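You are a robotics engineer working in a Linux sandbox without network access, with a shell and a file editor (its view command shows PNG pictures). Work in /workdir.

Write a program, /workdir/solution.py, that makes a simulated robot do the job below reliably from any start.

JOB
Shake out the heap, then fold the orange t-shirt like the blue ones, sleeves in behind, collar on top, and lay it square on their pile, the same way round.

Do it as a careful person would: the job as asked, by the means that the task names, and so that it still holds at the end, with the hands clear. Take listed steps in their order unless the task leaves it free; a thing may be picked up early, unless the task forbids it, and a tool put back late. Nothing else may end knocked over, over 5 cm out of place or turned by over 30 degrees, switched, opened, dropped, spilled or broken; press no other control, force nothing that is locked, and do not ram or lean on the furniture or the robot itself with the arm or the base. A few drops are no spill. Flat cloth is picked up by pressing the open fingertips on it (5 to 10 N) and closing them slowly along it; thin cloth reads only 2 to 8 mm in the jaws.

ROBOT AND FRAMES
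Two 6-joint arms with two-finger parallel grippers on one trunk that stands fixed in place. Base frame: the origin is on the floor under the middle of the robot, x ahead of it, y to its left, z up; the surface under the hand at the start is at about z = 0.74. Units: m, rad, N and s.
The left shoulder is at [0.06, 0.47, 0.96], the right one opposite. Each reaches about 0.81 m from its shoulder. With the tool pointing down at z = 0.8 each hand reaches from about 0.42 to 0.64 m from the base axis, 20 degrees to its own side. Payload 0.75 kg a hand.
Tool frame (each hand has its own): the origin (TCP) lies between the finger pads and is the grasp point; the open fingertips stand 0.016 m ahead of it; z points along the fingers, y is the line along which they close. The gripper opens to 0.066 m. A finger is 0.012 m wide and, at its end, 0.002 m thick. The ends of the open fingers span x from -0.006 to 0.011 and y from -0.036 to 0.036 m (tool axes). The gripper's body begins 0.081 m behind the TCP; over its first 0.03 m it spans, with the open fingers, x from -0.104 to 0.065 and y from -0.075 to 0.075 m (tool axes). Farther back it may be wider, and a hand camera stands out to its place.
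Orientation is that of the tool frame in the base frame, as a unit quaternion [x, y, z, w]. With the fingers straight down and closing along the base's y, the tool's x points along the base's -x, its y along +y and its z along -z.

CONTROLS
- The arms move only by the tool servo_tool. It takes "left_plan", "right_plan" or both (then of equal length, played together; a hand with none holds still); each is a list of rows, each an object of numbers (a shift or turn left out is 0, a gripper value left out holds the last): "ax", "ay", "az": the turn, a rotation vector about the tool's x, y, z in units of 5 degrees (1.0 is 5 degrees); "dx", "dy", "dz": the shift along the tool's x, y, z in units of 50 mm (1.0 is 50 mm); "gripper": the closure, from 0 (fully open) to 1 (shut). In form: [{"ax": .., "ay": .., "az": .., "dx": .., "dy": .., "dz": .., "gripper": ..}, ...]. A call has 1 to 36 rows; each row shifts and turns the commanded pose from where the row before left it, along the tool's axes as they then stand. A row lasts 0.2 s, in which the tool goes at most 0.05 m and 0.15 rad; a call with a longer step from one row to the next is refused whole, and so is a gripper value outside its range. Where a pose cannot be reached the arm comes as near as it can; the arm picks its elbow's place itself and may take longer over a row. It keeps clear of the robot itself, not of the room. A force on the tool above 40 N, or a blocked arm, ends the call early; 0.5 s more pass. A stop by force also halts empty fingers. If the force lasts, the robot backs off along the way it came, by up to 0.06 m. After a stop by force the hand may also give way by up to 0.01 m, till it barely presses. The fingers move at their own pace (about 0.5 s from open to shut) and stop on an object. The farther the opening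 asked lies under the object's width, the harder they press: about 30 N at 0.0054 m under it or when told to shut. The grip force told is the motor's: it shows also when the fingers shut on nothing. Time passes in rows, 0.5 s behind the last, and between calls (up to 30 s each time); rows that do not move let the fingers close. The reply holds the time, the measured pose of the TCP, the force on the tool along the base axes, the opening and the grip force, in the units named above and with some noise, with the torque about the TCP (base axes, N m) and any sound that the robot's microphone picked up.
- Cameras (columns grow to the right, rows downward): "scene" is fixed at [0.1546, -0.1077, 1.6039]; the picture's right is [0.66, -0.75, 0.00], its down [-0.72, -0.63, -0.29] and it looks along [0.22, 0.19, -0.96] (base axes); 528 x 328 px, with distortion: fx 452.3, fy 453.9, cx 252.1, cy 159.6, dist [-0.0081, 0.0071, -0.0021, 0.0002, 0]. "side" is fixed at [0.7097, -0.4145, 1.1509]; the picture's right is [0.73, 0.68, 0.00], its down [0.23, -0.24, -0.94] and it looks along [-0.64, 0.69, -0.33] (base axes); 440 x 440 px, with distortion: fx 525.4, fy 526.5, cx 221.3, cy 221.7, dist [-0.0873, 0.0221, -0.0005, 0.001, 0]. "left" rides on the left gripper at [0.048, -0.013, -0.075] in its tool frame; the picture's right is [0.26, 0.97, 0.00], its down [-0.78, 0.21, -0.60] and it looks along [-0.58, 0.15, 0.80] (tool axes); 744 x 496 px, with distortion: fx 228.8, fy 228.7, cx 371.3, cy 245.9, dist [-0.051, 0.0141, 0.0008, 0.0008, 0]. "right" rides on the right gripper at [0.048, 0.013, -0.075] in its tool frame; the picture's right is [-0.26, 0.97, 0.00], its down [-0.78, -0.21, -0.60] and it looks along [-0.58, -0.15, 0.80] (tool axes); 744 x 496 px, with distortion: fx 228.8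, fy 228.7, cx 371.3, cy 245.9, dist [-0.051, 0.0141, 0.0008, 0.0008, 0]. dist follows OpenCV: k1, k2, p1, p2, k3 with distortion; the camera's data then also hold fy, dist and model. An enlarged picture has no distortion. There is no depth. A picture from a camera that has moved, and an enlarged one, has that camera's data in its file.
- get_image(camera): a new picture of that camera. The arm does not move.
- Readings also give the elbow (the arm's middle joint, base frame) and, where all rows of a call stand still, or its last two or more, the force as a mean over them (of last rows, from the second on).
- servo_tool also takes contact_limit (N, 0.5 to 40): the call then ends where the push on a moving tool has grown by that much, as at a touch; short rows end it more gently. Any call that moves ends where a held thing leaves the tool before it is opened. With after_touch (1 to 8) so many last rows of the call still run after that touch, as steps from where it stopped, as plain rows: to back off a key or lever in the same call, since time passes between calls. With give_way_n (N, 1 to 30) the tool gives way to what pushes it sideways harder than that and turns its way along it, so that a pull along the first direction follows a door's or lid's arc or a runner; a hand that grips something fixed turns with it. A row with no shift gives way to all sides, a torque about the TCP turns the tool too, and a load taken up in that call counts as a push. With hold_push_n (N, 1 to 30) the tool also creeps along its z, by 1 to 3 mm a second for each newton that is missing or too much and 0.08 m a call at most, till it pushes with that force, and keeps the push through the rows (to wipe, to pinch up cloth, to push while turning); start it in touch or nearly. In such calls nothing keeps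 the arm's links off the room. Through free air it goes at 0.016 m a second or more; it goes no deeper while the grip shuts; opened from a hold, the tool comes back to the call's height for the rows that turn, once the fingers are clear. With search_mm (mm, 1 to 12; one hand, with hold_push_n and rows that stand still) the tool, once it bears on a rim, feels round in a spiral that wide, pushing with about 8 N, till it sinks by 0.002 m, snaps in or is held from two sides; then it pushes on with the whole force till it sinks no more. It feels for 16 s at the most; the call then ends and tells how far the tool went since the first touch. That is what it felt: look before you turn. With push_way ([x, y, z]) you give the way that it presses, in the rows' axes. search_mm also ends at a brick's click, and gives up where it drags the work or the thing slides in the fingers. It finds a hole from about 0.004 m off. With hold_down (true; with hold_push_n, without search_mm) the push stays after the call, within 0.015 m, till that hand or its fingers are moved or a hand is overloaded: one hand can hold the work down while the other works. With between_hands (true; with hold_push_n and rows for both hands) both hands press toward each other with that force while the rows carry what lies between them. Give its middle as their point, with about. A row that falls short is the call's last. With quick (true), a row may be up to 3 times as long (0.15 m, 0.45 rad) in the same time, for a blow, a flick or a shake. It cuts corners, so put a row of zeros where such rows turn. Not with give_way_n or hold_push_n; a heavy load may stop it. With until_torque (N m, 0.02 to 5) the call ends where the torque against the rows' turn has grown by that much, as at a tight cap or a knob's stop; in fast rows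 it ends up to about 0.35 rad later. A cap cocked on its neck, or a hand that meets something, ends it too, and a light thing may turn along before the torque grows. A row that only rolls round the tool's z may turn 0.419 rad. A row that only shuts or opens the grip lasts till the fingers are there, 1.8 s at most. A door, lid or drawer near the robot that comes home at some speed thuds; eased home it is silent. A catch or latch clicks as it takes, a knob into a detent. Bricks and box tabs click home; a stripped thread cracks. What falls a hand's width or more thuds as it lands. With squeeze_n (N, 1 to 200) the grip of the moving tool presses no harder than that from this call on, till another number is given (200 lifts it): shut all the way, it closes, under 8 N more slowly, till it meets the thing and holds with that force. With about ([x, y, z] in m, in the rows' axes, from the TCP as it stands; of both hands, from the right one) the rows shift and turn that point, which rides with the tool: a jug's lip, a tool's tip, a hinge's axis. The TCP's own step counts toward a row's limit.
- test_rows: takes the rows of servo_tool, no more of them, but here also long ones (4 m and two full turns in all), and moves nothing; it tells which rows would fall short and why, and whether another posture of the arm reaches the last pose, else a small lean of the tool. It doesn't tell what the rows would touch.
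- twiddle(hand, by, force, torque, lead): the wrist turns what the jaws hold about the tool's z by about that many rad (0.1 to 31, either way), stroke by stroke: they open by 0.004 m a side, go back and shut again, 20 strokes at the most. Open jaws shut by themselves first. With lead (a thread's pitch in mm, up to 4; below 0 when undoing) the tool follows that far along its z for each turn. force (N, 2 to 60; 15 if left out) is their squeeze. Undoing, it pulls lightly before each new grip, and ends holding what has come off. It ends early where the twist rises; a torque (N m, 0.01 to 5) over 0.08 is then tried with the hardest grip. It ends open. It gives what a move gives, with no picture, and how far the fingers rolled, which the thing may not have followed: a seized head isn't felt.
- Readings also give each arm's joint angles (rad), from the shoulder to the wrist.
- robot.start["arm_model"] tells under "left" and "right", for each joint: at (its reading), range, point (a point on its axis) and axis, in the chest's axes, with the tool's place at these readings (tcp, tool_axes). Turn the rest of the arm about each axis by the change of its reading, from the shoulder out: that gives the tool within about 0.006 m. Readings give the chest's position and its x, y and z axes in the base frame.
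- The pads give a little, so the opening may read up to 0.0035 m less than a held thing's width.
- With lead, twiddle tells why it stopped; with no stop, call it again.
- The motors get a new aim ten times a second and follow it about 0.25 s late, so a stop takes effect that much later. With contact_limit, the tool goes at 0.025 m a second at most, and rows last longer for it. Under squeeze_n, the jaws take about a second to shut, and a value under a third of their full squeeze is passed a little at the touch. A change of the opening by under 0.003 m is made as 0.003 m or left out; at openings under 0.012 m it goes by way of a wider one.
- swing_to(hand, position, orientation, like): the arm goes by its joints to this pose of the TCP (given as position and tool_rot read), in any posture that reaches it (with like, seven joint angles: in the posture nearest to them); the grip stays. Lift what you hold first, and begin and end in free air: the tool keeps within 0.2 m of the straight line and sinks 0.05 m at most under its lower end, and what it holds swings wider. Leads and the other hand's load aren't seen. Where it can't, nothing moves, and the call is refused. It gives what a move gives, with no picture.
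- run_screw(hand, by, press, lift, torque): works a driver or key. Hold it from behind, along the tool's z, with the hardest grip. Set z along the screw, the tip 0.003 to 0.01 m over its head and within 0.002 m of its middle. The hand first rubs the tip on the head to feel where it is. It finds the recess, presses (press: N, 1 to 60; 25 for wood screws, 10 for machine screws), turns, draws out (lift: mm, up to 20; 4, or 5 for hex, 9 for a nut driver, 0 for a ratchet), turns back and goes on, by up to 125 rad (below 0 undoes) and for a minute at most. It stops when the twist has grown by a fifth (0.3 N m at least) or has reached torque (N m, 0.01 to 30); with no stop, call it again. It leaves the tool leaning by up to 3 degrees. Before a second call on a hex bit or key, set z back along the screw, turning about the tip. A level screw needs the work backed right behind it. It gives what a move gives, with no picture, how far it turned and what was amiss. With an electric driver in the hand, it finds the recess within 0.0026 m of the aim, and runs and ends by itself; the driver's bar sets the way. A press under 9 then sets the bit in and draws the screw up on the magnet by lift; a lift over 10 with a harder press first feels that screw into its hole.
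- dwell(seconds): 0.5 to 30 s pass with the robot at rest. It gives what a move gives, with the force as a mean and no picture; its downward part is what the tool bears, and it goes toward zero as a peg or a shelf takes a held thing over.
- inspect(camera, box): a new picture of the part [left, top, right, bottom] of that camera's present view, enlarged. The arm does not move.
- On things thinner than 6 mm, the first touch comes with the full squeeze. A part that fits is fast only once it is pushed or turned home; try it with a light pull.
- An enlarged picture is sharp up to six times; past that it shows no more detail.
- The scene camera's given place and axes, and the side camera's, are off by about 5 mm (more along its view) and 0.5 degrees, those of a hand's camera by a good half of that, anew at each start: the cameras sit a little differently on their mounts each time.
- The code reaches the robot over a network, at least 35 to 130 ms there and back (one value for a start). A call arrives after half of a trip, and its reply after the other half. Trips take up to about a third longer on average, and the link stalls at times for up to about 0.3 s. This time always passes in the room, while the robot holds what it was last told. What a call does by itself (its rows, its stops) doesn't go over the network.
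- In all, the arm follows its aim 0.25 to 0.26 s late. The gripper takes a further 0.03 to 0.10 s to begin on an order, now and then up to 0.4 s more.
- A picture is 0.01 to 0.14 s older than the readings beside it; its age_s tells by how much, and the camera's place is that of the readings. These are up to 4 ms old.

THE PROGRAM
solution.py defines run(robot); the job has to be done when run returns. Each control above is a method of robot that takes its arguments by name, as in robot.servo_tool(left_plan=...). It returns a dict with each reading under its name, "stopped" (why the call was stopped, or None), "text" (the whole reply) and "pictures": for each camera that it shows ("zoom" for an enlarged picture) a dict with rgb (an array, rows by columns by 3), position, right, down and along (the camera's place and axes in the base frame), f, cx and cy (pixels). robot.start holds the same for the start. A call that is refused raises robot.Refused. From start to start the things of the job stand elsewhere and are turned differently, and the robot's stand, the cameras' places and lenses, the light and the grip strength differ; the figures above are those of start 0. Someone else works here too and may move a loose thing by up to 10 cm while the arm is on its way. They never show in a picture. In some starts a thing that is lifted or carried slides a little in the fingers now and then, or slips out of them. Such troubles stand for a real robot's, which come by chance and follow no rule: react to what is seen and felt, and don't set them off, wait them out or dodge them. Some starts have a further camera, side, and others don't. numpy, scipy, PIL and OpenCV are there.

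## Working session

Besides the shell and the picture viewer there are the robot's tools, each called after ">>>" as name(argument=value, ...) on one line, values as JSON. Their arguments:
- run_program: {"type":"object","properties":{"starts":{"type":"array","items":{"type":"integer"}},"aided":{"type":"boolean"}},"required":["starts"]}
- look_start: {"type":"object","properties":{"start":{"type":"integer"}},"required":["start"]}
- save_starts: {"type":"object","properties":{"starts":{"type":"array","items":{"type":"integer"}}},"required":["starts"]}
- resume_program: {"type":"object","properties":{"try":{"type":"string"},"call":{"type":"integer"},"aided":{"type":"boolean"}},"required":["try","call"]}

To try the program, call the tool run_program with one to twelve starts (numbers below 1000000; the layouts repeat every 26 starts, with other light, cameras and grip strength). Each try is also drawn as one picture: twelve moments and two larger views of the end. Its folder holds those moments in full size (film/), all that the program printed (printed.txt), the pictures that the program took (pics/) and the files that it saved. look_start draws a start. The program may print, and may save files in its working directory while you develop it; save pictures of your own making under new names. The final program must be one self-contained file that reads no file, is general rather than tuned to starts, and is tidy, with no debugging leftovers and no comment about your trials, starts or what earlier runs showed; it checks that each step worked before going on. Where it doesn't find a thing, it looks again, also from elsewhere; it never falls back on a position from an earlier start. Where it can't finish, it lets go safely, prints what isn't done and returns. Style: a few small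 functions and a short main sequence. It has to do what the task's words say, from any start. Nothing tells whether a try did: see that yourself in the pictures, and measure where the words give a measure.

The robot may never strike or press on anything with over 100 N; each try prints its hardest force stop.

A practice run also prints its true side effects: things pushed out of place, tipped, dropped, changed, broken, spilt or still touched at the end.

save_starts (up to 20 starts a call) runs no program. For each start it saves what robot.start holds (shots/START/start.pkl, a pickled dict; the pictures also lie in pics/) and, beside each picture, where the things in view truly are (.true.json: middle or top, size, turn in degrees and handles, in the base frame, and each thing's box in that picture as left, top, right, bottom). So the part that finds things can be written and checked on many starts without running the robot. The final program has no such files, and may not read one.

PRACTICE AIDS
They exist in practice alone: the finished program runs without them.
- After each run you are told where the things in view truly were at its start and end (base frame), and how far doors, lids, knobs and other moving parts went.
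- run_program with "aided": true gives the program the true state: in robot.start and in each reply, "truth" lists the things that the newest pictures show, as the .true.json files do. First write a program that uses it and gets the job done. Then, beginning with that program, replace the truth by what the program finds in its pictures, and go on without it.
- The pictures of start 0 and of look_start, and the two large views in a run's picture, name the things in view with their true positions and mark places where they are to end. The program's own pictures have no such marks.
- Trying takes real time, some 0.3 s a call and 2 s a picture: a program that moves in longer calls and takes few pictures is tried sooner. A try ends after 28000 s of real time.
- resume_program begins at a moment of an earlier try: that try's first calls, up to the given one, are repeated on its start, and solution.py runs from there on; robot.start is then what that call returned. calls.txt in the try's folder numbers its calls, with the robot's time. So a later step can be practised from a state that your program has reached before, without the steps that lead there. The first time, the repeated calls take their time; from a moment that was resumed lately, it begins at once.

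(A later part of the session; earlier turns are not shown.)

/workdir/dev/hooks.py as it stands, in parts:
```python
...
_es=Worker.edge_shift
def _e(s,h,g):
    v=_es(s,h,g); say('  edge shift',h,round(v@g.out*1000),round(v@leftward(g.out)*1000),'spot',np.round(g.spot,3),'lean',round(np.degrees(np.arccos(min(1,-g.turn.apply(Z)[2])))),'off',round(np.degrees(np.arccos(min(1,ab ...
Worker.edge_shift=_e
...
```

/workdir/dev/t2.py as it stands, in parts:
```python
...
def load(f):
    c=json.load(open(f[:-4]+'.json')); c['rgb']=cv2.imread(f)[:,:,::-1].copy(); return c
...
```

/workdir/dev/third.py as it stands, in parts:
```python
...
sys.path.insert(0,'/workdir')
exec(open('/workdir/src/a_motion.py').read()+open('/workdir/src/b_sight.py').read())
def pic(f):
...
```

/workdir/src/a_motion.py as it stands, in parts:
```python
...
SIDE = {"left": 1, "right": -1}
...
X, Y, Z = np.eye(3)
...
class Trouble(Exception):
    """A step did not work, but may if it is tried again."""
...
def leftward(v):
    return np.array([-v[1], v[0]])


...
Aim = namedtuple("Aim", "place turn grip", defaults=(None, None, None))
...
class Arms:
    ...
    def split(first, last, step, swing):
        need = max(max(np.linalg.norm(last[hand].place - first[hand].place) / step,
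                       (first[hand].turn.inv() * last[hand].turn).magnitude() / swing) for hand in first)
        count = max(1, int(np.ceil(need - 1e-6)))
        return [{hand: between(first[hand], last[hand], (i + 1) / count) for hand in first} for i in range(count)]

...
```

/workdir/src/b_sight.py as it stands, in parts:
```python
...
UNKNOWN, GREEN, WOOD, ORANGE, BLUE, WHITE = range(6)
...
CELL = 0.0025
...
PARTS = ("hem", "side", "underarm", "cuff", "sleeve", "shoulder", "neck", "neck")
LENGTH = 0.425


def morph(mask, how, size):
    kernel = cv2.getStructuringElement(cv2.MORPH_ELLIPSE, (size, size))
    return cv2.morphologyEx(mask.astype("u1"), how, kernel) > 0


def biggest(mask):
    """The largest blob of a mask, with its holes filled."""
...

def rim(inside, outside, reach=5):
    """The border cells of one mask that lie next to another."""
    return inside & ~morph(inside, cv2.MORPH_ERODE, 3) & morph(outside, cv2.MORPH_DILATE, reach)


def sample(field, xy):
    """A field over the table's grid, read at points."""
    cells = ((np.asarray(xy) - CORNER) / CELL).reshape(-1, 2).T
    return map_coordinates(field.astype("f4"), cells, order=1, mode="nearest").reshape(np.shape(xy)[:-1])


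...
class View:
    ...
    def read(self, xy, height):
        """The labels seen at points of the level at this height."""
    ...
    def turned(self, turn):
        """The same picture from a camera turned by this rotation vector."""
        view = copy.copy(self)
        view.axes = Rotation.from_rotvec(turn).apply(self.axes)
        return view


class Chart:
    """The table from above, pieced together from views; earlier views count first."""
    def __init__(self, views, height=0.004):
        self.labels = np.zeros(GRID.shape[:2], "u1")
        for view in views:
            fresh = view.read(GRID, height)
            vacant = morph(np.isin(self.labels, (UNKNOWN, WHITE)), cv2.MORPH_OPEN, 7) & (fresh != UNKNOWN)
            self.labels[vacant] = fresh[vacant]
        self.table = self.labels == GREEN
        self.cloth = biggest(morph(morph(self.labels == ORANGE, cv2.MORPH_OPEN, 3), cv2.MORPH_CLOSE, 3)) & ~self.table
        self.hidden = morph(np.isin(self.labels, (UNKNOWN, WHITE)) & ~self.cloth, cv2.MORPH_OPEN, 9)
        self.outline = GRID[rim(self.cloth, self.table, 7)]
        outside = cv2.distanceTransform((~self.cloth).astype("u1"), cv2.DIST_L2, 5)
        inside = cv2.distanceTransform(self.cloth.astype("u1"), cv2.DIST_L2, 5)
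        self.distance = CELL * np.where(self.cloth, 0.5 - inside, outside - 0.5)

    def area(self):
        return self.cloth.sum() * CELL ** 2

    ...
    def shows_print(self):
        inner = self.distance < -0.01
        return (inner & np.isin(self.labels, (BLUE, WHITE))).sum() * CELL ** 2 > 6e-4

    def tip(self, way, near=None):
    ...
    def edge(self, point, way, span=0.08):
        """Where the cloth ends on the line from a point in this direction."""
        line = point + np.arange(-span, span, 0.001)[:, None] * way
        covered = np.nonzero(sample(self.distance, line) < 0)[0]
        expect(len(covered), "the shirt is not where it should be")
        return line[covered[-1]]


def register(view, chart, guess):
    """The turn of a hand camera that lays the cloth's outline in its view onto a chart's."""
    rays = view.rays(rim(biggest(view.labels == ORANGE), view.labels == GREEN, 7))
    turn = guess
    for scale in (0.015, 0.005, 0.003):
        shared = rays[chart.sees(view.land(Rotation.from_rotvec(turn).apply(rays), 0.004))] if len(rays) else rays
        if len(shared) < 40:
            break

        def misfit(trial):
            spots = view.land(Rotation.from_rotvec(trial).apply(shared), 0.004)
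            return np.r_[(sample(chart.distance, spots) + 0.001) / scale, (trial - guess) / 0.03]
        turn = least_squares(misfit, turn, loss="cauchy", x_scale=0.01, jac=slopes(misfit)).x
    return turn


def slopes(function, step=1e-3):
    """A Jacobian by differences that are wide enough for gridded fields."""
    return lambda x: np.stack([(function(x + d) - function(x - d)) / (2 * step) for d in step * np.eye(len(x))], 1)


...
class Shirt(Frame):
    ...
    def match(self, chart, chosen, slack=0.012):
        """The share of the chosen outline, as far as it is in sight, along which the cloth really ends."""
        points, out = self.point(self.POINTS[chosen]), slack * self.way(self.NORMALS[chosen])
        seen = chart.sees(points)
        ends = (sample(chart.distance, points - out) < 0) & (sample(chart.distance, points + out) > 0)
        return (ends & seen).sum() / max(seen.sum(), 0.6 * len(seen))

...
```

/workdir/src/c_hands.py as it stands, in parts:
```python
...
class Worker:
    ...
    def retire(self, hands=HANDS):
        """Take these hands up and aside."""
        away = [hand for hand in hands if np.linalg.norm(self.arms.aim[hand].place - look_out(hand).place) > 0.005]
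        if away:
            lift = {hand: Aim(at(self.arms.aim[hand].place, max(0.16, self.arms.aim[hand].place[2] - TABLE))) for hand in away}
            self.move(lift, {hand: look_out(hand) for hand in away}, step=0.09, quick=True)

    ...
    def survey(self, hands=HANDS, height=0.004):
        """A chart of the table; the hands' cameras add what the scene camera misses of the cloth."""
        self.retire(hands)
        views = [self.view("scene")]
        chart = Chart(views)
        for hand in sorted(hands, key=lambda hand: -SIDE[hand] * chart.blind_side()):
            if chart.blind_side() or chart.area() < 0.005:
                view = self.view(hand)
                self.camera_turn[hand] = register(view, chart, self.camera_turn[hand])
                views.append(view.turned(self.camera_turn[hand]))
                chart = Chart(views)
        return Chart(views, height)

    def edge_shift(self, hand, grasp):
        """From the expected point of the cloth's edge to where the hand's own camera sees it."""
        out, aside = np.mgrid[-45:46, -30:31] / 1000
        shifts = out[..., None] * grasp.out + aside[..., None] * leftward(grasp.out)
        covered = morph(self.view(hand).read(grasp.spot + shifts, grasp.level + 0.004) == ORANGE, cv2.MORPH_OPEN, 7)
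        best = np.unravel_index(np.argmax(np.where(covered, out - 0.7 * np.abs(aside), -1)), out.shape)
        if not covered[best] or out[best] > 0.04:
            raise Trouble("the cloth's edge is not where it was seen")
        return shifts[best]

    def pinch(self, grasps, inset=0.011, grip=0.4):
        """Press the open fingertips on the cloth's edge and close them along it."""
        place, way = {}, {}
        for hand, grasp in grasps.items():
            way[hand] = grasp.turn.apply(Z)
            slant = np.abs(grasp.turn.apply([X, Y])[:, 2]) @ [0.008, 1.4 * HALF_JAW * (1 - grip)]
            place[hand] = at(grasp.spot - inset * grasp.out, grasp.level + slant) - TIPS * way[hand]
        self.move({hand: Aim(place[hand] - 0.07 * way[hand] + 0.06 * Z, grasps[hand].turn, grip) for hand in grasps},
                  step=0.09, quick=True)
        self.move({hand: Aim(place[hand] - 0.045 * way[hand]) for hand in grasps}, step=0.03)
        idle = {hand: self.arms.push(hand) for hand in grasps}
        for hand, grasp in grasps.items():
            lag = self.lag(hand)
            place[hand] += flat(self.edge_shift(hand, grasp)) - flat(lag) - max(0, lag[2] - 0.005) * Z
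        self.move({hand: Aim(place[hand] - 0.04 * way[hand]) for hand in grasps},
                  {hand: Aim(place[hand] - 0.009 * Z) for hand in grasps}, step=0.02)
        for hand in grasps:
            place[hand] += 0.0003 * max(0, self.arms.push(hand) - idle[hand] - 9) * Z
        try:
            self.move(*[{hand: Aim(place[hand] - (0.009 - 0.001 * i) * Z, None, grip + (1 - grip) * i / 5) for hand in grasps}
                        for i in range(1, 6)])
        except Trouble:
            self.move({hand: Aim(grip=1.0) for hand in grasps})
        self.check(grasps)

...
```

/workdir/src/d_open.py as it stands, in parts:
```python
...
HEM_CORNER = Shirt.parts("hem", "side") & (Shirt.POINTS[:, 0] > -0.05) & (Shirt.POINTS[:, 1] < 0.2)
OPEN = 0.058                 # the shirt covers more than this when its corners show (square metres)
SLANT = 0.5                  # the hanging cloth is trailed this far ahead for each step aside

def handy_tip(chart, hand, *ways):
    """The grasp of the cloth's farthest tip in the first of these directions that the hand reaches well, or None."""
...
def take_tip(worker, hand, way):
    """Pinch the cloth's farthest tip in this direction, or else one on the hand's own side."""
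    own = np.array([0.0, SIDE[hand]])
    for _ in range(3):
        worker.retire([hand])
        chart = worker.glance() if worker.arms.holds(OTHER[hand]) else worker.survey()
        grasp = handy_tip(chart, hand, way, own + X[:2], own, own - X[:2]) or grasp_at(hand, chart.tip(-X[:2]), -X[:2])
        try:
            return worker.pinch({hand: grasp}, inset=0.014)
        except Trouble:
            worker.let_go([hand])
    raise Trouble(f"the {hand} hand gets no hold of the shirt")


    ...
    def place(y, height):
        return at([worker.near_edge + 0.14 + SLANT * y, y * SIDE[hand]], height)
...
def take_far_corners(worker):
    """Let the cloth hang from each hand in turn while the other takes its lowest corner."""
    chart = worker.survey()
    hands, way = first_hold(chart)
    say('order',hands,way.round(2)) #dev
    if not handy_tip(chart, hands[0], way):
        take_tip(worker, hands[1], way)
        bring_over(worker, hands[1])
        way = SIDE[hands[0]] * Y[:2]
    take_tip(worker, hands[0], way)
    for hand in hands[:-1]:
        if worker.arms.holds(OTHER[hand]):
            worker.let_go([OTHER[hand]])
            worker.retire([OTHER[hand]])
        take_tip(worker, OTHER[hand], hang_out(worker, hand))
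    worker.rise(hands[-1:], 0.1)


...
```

View /workdir/t.png

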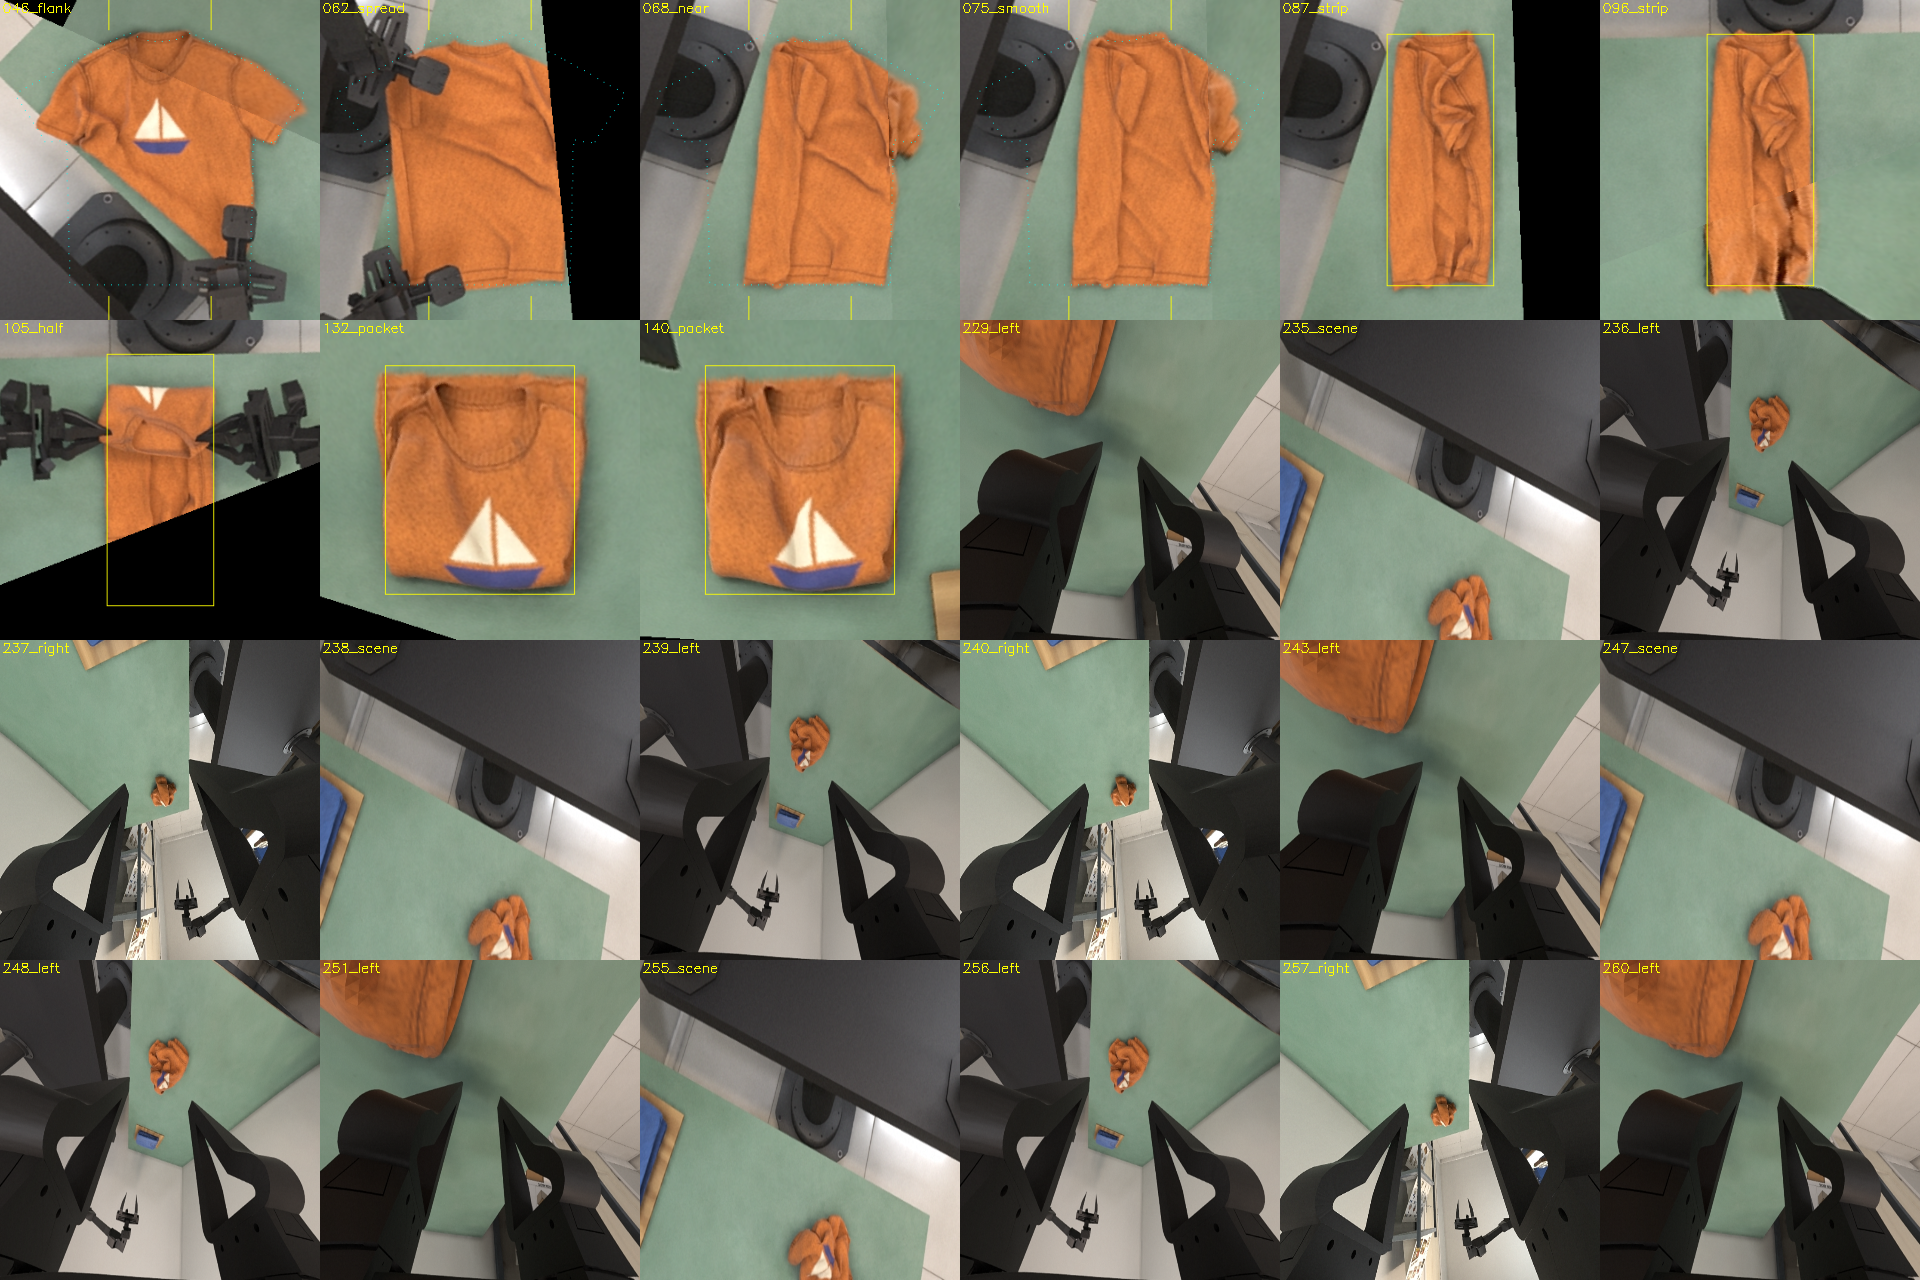

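```bash
cd /workdir; python3 - <<'E'
import glob,re,cv2,numpy as np
ims=[]
for d in sorted(glob.glob('runs/06[56]_start*')):
    try: L=open(d+'/log.txt').read().split('\n')
    except: continue
    sp=sorted(glob.glob(d+'/snap_*_spread.png'))
    S=[l for l in L if l.startswith('spread')]
    W=[]
    last=None
    for l in L:
        if '[stretch<spread]' in l: last=l
        if l.startswith('spread'):
            m=re.findall(r'[lr]:\[([^\]]*)\]',last); a,b=[np.array(eval(x)) for x in m]; W.append(np.linalg.norm(a-b))
    for i,(l,f) in enumerate(list(zip(S,sp))[:6]):
        second=i>0 and 'True' in S[i-1]
        print(d[5:].replace('start',''),'2nd' if second else '   ',l[:120].replace('array',''),'w %.3f'%W[i])
        im=cv2.resize(cv2.imread(f),(240,240),interpolation=cv2.INTER_AREA); cv2.putText(im,d[5:].replace('start','')+f.split('/')[-1][4:8]+(' 2nd' if second else '')+' %.3f'%W[i],(2,12),0,.42,(0,255,255)); ims.append(im)
ims=ims[:40]
while len(ims)%8: ims.append(ims[0]*0)
cv2.imwrite('/workdir/t.png',np.vstack([np.hstack(ims[i:i+8]) for i in range(0,len(ims),8)]))
E
```

```text
065_64     spread [ 0.465 -0.219] 104 0.89 False [([-0.134,  0.355]), ([-0.115, -0.008])] w 0.385
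065_65     spread [ 0.467 -0.248] 104 0.92 False [([-0.131,  0.359]), ([-0.107,  0.041])] w 0.341
065_66     spread [ 0.405 -0.263] 87 0.73 True [([-0.176,  0.348]), ([-0.049,  0.002])] w 0.395
065_67     spread [ 0.492 -0.228] 106 0.58 False [([-0.127,  0.355]), ([-0.112,  0.021])] w 0.361
065_68     spread [ 0.354 -0.235] 96 0.36 False [([-0.072,  0.321]), ([-0.004, -0.001])] w 0.356
065_70     spread [ 0.457 -0.223] 107 0.85 False [([-0.112,  0.349]), ([-0.105,  0.012])] w 0.364
065_71     spread [ 0.442 -0.338] 94 0.44 False [([-0.158,  0.43 ]), ([-0.081,  0.106])] w 0.364
065_72     spread [ 0.463 -0.247] 102 0.96 False [([-0.14 ,  0.372]), ([-0.107,  0.019])] w 0.382
065_73     spread [ 0.481 -0.245] 105 0.84 False [([-0.138,  0.377]), ([-0.123,  0.033])] w 0.367
065_74     spread [ 0.47  -0.234] 103 0.85 False [([-0.146,  0.357]), ([-0.116,  0.017])] w 0.366
065_75     spread [ 0.481 -0.226] 101 0.93 True [([-0.166,  0.354]), ([-0.129,  0.   ])] w 0.385
066_77     spread [ 0.465 -0.24 ] 101 0.93 False [([-0.153,  0.35 ]), ([-0.112,  0.024])] w 0.357
066_78     spread [ 0.464 -0.228] 104 0.87 False [([-0.133,  0.35 ]), ([-0.112,  0.013])] w 0.365
066_79     spread [ 0.447 -0.228] 104 0.89 False [([-0.117,  0.345]), ([-0.094,  0.009])] w 0.366
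066_80     spread [ 0.453 -0.22 ] 102 0.93 False [([-0.14 ,  0.346]), ([-0.103, -0.015])] w 0.387
066_81     spread [ 0.441 -0.219] 104 0.92 False [([-0.111,  0.347]), ([-0.091, -0.009])] w 0.385
066_82     spread [ 0.449 -0.228] 104 0.94 False [([-0.119,  0.353]), ([-0.099,  0.003])] w 0.381
066_83     spread [ 0.438 -0.258] 97 0.86 False [([-0.141,  0.363]), ([-0.083,  0.025])] w 0.368
066_84     spread [ 0.444 -0.252] 93 0.74 False [([-0.18 ,  0.356]), ([-0.092,  0.003])] w 0.391
066_85     spread [ 0.479 -0.235] 104 0.52 False [([-0.135,  0.371]), ([-0.114,  0.013])] w 0.387
066_86     spread [ 0.419 -0.243] 96 0.77 True [([-0.135,  0.353]), ([-0.065, -0.006])] w 0.390
066_86 2nd spread [ 0.451 -0.229] 106 0.91 False [([-0.111,  0.346]), ([-0.096,  0.017])] w 0.354
066_86     spread [ 0.448 -0.226] 103 0.79 True [([-0.124,  0.354]), ([-0.094, -0.012])] w 0.391
066_86 2nd spread [ 0.437 -0.239] 107 0.7 False [([-0.084,  0.372]), ([-0.082,  0.006])] w 0.390
066_87     spread [ 0.471 -0.232] 102 0.9 False [([-0.154,  0.358]), ([-0.12 ,  0.006])] w 0.383
066_88     spread [ 0.443 -0.249] 95 0.88 False [([-0.163,  0.325]), ([-0.093,  0.038])] w 0.316
```

View /workdir/t.png

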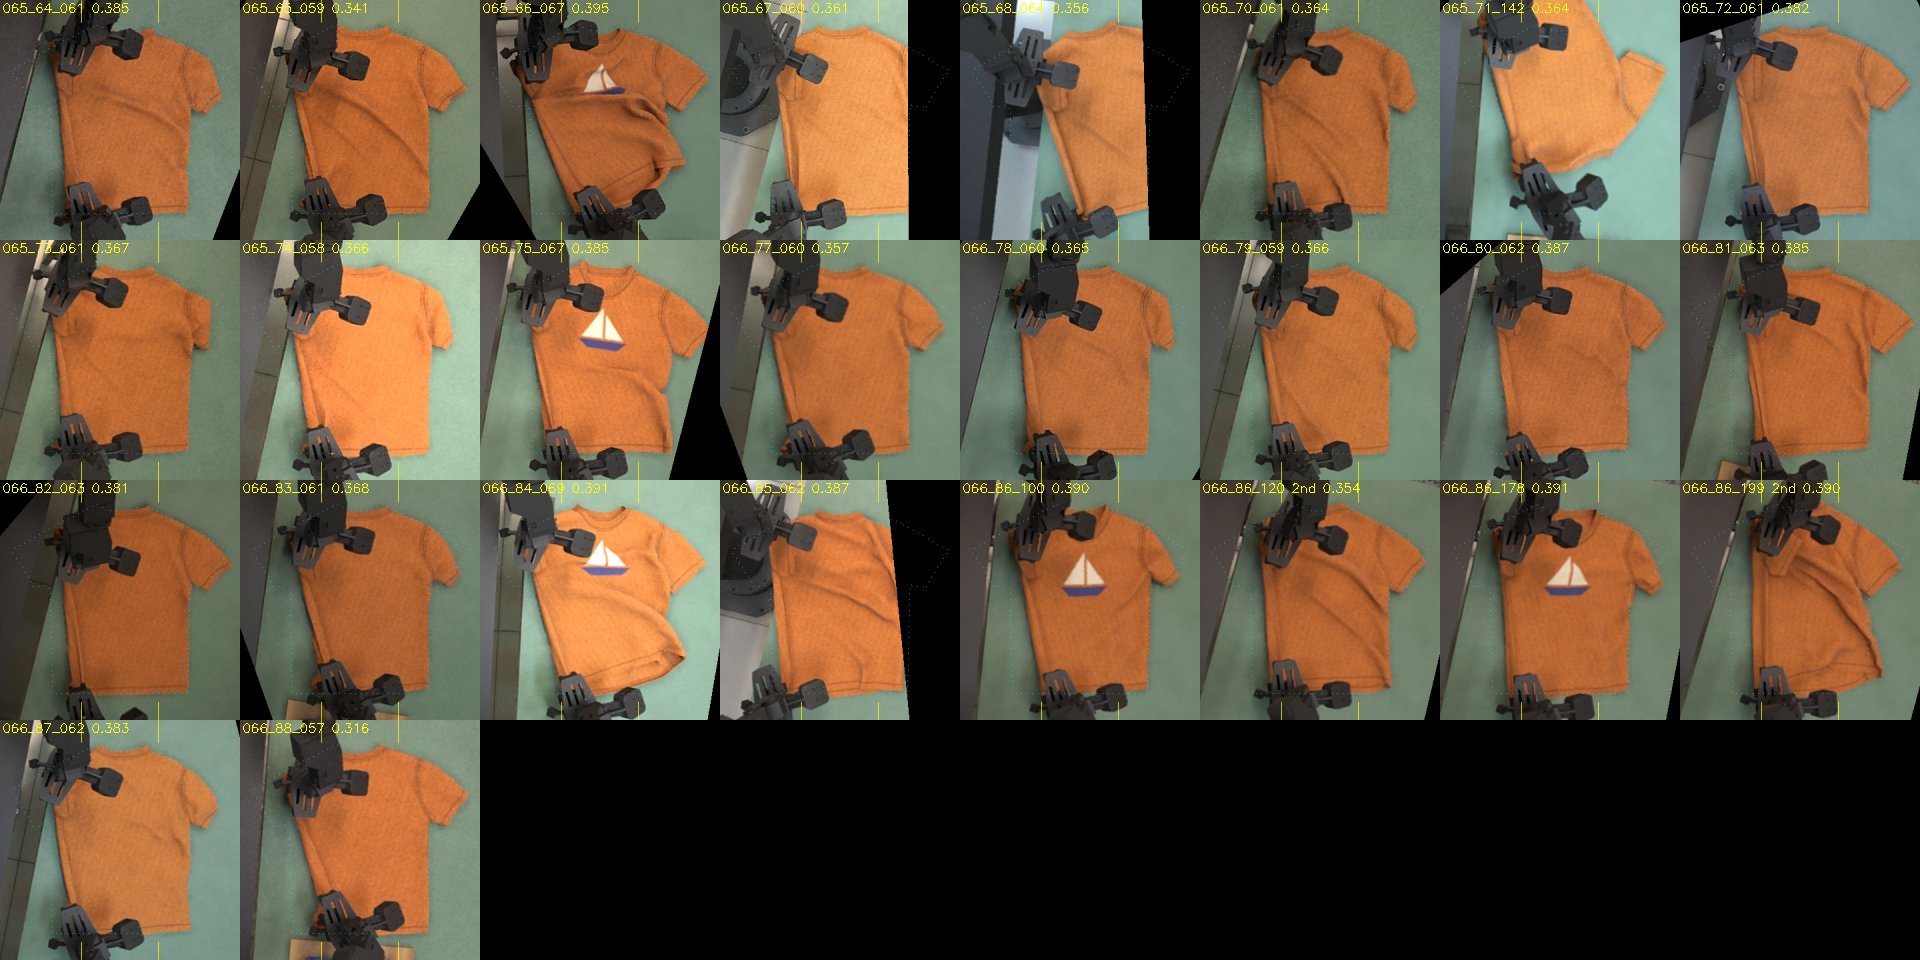

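```bash
cd /workdir; grep -E '^flank|edge shift|^STEP' runs/066_start86/log.txt | awk '/^flank/{p=3} p>0{print; p--}' | head -20; sed -n '/^STEP shake_out 80/,/^flank/p' runs/066_start84/log.txt | grep -E 'edge|order|bring|hem' | cut -c1-150; ls shots | tr '\n' ' '; python3 - <<'E'
import cv2,numpy as np,json,glob
ims=[]
for s in (17,43,69,95,121):
    fs=sorted(glob.glob(f'/workdir/shots/{s}/pics/*.png'))
    row=[]
    for c in ('scene','left','right'):
        f=[x for x in fs if c in x]
        im=cv2.resize(cv2.imread(f[0]),(528,340)); cv2.putText(im,f'{s} {c}',(2,14),0,.5,(0,255,255)); row.append(im)
    ims.append(np.hstack(row))
    for f in glob.glob(f'/workdir/shots/{s}/pics/*true.json')[:4]:
        t=json.load(open(f)); t=t if isinstance(t,list) else t.get('things',t)
        if 'right' in f: print(s,[(x['name'],np.round(x.get('centre') or x.get('top') or [0],3).tolist(),x.get('turn') or x.get('turn_deg'),x.get('size')) for x in t])
cv2.imwrite('/workdir/t.png',np.vstack(ims[:4]))
E
```

```text
flank 0.54 0.32 53 [0.13  0.067]
STEP clear_pile 48 t=71
STEP shake_out 48 t=71
flank 0.86 0.84 50 [0.159 0.024]
  edge shift left 5 0 spot [0.495 0.002] lean 15 off 0
STEP lay_flat 103 t=145
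flank 0.83 0.42 95 [ 0.015 -0.112]
  edge shift left 12 1 spot [0.578 0.098] lean 15 off 0
  edge shift right -1 2 spot [ 0.56  -0.218] lean 0 off 0
flank 0.66 1.0 55 [0.166 0.037]
  edge shift left 10 0 spot [0.466 0.016] lean 6 off 0
STEP lay_flat 181 t=256
flank 0.72 0.47 101 [-0.026 -0.121]
  edge shift left 31 25 spot [0.57  0.128] lean 9 off 0
  edge shift right -3 1 spot [ 0.588 -0.188] lean 3 off 0
hem 0.85 146 [0.66 0.07]
order ['left', 'right'] [0.89 0.45]
  edge shift right -10 0 spot [ 0.602 -0.185] lean 9 off 0
88 [rise<bring_over] t=125.8 r:[0.578, -0.174, 0.833] e=[-5, 0, -19] o=1.6 F=[0.3, -0.3, -3.9] 
89 [bring_over<take_far_corners] t=131.4 r:[0.39, 0.098, 0.791] e=[0, -2, 1] o=1.6 F=[-10.1, -16.4, 1.9] 
90 [let_go<bring_over] t=132.4 r:[0.39, 0.1, 0.791] e=[0, 0, 1] o=32.6 F=[-7.8, -11.7, 1.6] 
91 [let_go<bring_over] t=133.8 r:[0.384, 0.089, 0.864] e=[0, 0, -13] o=32.6 F=[6.5, 13.7, -1.8] 
92 [retire<bring_over] t=135.9 r:[0.437, -0.363, 1.151] e=[-3, -3, 1] o=65.6 F=[-7.4, -2.2, -5.5] 
  edge shift left 4 15 spot [0.395 0.132] lean 0 off 0
  edge shift right 10 -1 spot [ 0.383 -0.137] lean 0 off 0
0 1 10 1000 1001 1002 1003 1004 1005 1006 1007 1008 1009 11 12 121 13 14 15 16 17 18 19 2 20 21 22 23 24 25 26 27 28 29 3 39 4 41 43 5 6 69 7 8 9 95 17 [('orange t-shirt', [0.311, 0.175, 0.774], None, None)]
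43 [('orange t-shirt', [0.311, 0.175, 0.774], None, None)]
69 [('orange t-shirt', [0.311, 0.175, 0.774], None, None)]
95 [('orange t-shirt', [0.311, 0.175, 0.774], None, None)]
121 [('orange t-shirt', [0.311, 0.175, 0.774], None, None)]
```

View /workdir/t.png

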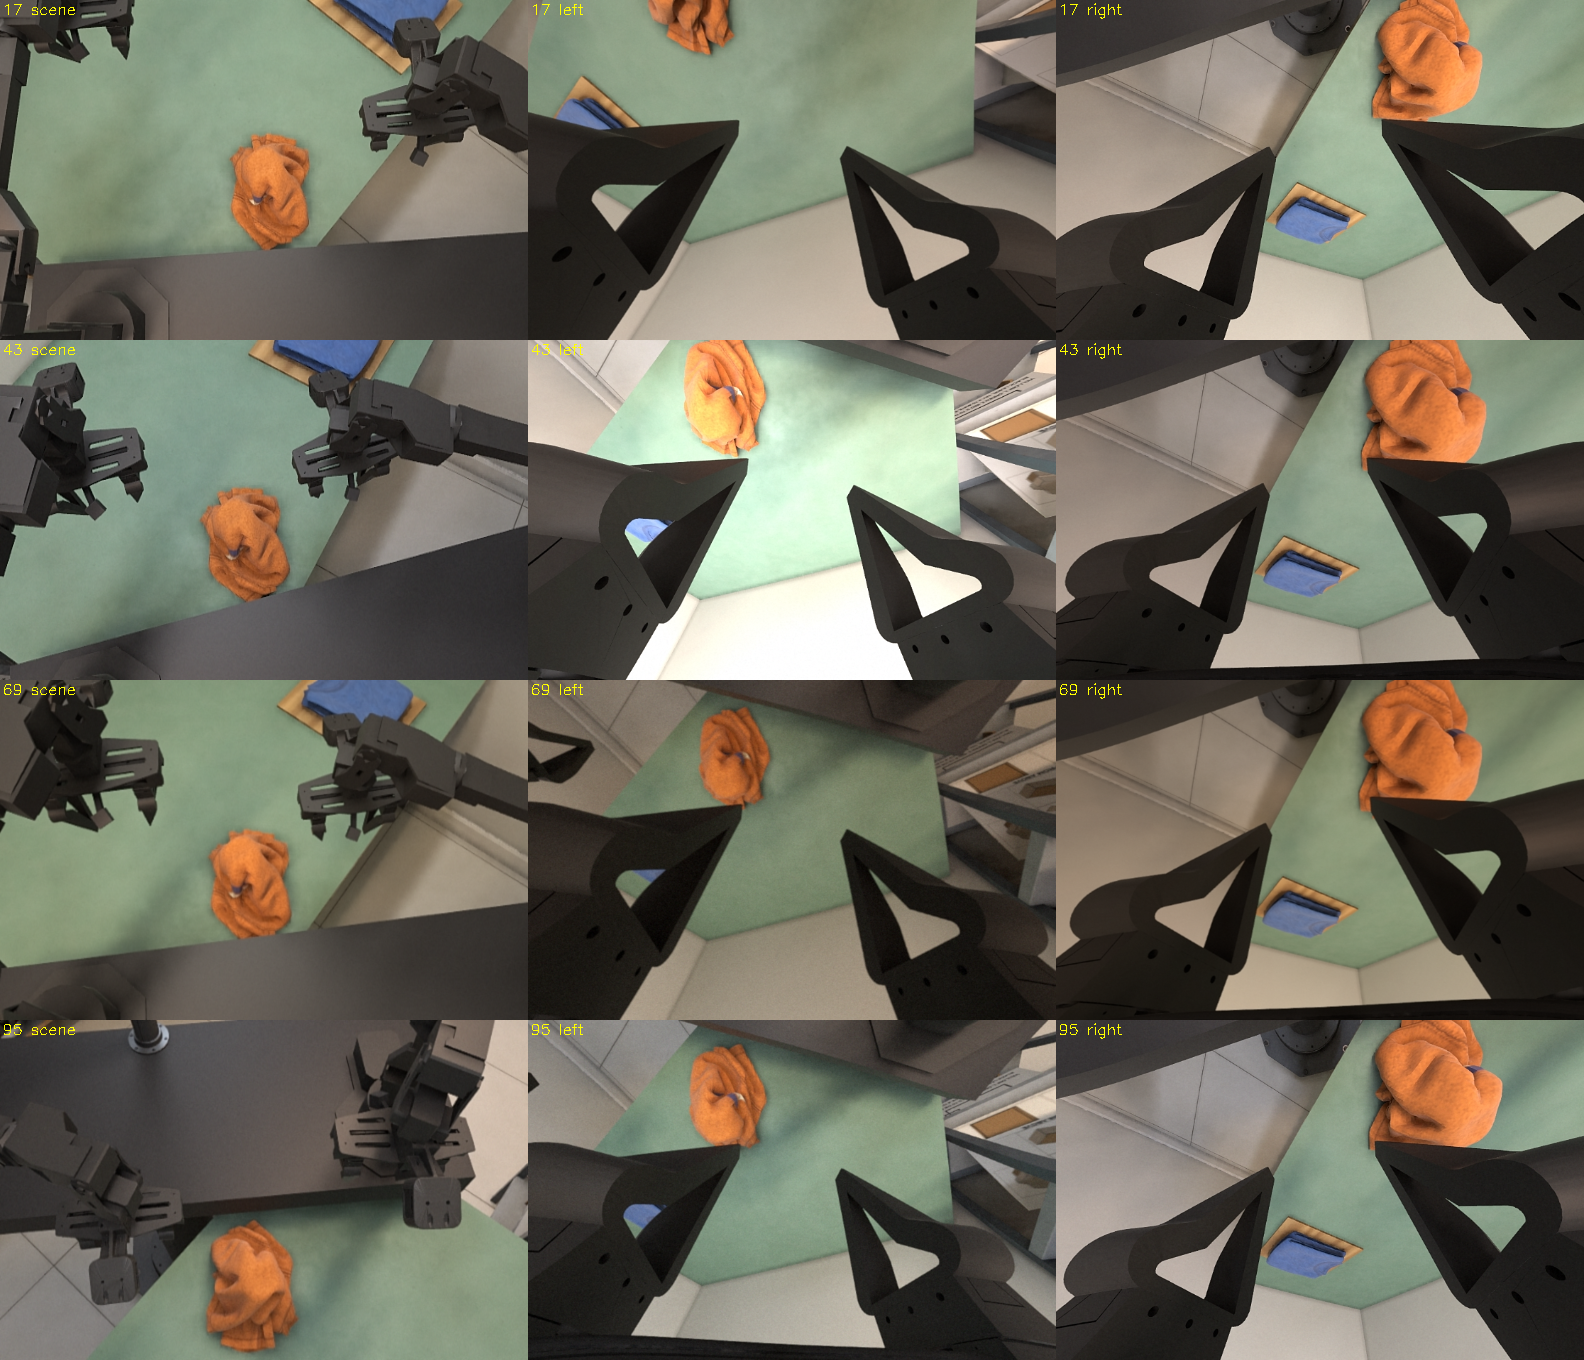

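```bash
cd /workdir; mkdir -p old/v066; cp src/*.py old/v066/; python3 - <<'E'
import re
def sub(f,a,b):
    s=open(f).read(); assert s.count(a)==1,(f,a,s.count(a)); open(f,'w').write(s.replace(a,b))
B='src/b_sight.py'
sub(B,'''def rim(inside''','''def enclosed(mask, outer):
    """The blobs of a mask that lie for the most part within the convex hull of another."""
    hull = np.zeros(mask.shape, "u1")
    if outer.any():
        cv2.fillConvexPoly(hull, cv2.convexHull(cv2.findNonZero(outer.astype("u1"))), 1)
    blobs = cv2.connectedComponents(mask.astype("u1"))[1]
    return mask & (np.bincount(blobs.ravel(), hull.ravel()) > 0.8 * np.bincount(blobs.ravel()))[blobs]


def brink(covers, spot, out, leeway=0.045):
    """From a spot to the outermost point near it that the cloth covers."""
    cells = int(1000 * leeway)
    ahead, aside = np.mgrid[-cells:cells + 1, -2 * cells // 3:2 * cells // 3 + 1] / 1000
    shifts = ahead[..., None] * out + aside[..., None] * leftward(out)
    covered = morph(covers(spot + shifts), cv2.MORPH_OPEN, 7)
    best = np.unravel_index(np.argmax(np.where(covered, ahead - 0.7 * np.abs(aside), -1)), ahead.shape)
    if not covered[best] or ahead[best] > leeway - 0.005:
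        raise Trouble("the cloth's edge is not where it was seen")
    return shifts[best]


def rim(inside''')
sub(B,'''        self.cloth = biggest(morph(morph(self.labels == ORANGE, cv2.MORPH_OPEN, 3), cv2.MORPH_CLOSE, 3)) & ~self.table
''','''        plain = biggest(morph(morph(self.labels == ORANGE, cv2.MORPH_OPEN, 3), cv2.MORPH_CLOSE, 3))
        self.motif = enclosed(self.labels == BLUE, plain) | enclosed(self.labels == WHITE, plain)
        self.cloth = biggest(morph(plain | self.motif, cv2.MORPH_CLOSE, 3)) & ~self.table
''')
sub(B,'''        inner = self.distance < -0.01
        return (inner & np.isin(self.labels, (BLUE, WHITE))).sum() * CELL ** 2 > 6e-4
''','''        return (self.motif & (self.distance < -0.003)).sum() * CELL ** 2 > 6e-4

    def covers(self, xy):
        return sample(self.distance, xy) < 0
''')
sub(B,"covered = np.nonzero(sample(self.distance, line) < 0)[0]","covered = np.nonzero(self.covers(line))[0]")
sub(B,"ends = (sample(chart.distance, points - out) < 0) & (sample(chart.distance, points + out) > 0)","ends = chart.covers(points - out) & ~chart.covers(points + out)")
sub(B,'''jac=slopes(misfit)).x
    return turn
''','''jac=slopes(misfit)).x
    return turn if np.linalg.norm(turn) < 0.16 else guess
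''')
sub(B,'''LENGTH = 0.425
''','''LENGTH = 0.425
OPEN = 0.058                 # the shirt covers more than this when its corners show (square metres)
''')
D='src/d_open.py'
sub(D,'''OPEN = 0.058                 # the shirt covers more than this when its corners show (square metres)
''','')
C='src/c_hands.py'
sub(C,'''                self.camera_turn[hand] = register(view, chart, self.camera_turn[hand])
                views.append(view.turned(self.camera_turn[hand]))
                chart = Chart(views)
''','''                turn = register(view, chart, self.camera_turn[hand])
                if Chart([*views, view.turned(turn)]).area() > OPEN:
                    self.camera_turn[hand] = turn
                views.append(view.turned(self.camera_turn[hand]))
                chart = Chart(views)
''')
sub(C,'''    def edge_shift(self, hand, grasp):
        """From the expected point of the cloth's edge to where the hand's own camera sees it."""
        out, aside = np.mgrid[-45:46, -30:31] / 1000
        shifts = out[..., None] * grasp.out + aside[..., None] * leftward(grasp.out)
        covered = morph(self.view(hand).read(grasp.spot + shifts, grasp.level + 0.004) == ORANGE, cv2.MORPH_OPEN, 7)
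        best = np.unravel_index(np.argmax(np.where(covered, out - 0.7 * np.abs(aside), -1)), out.shape)
        if not covered[best] or out[best] > 0.04:
            raise Trouble("the cloth's edge is not where it was seen")
        return shifts[best]

    def pinch(self, grasps, inset=0.011, grip=0.4):
''','''    def edge_shift(self, hand, grasp, leeway):
        """From the expected point of the cloth's edge to where the hand's own camera sees it."""
        view = self.view(hand)
        return brink(lambda xy: view.read(xy, grasp.level + 0.004) == ORANGE, grasp.spot, grasp.out, leeway)

    def pinch(self, grasps, inset=0.011, grip=0.4, depth=0.009, leeway=0.045):
''')
sub(C,"self.edge_shift(hand, grasp))","self.edge_shift(hand, grasp, leeway))")
sub(C,"{hand: Aim(place[hand] - 0.009 * Z) for hand in grasps}, step=0.02)","{hand: Aim(place[hand] - depth * Z) for hand in grasps}, step=0.02)")
sub(C,"(0.009 - 0.001 * i) * Z","(depth - 0.001 * i) * Z")
sub(D,'''    for _ in range(3):
        worker.retire([hand])''','''    for leeway in (0.045, 0.07, 0.1):
        worker.retire([hand])''')
sub(D,"inset=0.014)","inset=0.014, leeway=leeway)")
sub(D,"if not handy_tip(chart, hands[0], way):","if not handy_tip(chart, hands[0], way, SIDE[hands[0]] * Y[:2]):")
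sub('dev/hooks.py',"def _e(s,h,g):\n    v=_es(s,h,g);","def _e(s,h,g,l):\n    v=_es(s,h,g,l);")
E
cat dev/flanks.py | head -40; grep -h '!!' runs/06[2-6]_start*/log.txt | grep -o 'pinch<[a-z_]*\|stopped in row [0-9]*' | paste - - | sort | uniq -c | sort -rn | head -20
```

```text
import re,pickle
exec(open('/workdir/dev/off.py').read())
def states(d,step):
    calls=[l.split() for l in open(d+'/calls.txt') if l[0].isdigit()]
    gets=[int(c[0]) for c in calls if c[-1]=='get_image']
    fs=[f for f in sorted(glob.glob(d+'/pics/*.png')) if not f.split('/')[-1].startswith('000') and 'zoom' not in f]
    if len(fs)!=len(gets): print('mismatch',d,len(fs),len(gets)); return
    for n in re.findall(r'STEP %s (\d+)'%step,open(d+'/log.txt').read()):
        later=[i for i,g in enumerate(gets) if g>int(n)]
        if not later: continue
        i=later[0]; group=[fs[i]]
        while i+1<len(gets) and gets[i+1]==gets[i]+1 and 'scene' not in fs[i+1]: i+=1; group.append(fs[i])
        views=[View(load(group[0]))]; c=Chart(views)
        for f in group[1:]:
            v=View(load(f)); views.append(v.turned(register(v,c,np.zeros(3)))); c=Chart(views)
        yield n,c
if __name__=='__main__':
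  A=Shirt.parts("neck","shoulder")|Shirt.parts("sleeve","cuff","side",side=1)
  B=Shirt.parts("hem")|Shirt.parts("shoulder","sleeve","cuff","side",side=1)
  ims=[]
  for d in sorted(glob.glob('/workdir/runs/062_*')+glob.glob('/workdir/runs/065_*')):
    for n,c in states(d,'lay_flat'):
        if c.area()<0.055: continue
        a=Shirt.find(c,A,range(20,124,4)); b=Shirt.find(c,B,range(84,140,4)); ma,mb=a.match(c,A),b.match(c,B)
        s=a if ma>mb else b
        parts=[s.match(c,Shirt.parts(*p,side=1)) for p in(['side'],['cuff'],['sleeve'],['shoulder'])]
        im=draw_chart(c,s,box=(0.15,0.75,-0.35,0.45)); t='%s@%s a%.2f/%d b%.2f/%d'%(d[-2:],n,ma,np.degrees(a.angle),mb,np.degrees(b.angle))
        cv2.putText(im,t,(2,12),0,.45,(0,255,255)); cv2.putText(im,' '.join('%.1f'%p for p in parts)+' A%.3f'%c.area(),(2,26),0,.45,(0,255,255)); ims.append(im)
  tile(ims,6)
      2 stopped in row 2	pinch<fold_across
      1 stopped in row 4	pinch<fold_across
      1 stopped in row 3	pinch<take_tip
      1 stopped in row 1	
      1 pinch<fold_across	stopped in row 3
      1 pinch<fold_across	stopped in row 2
```

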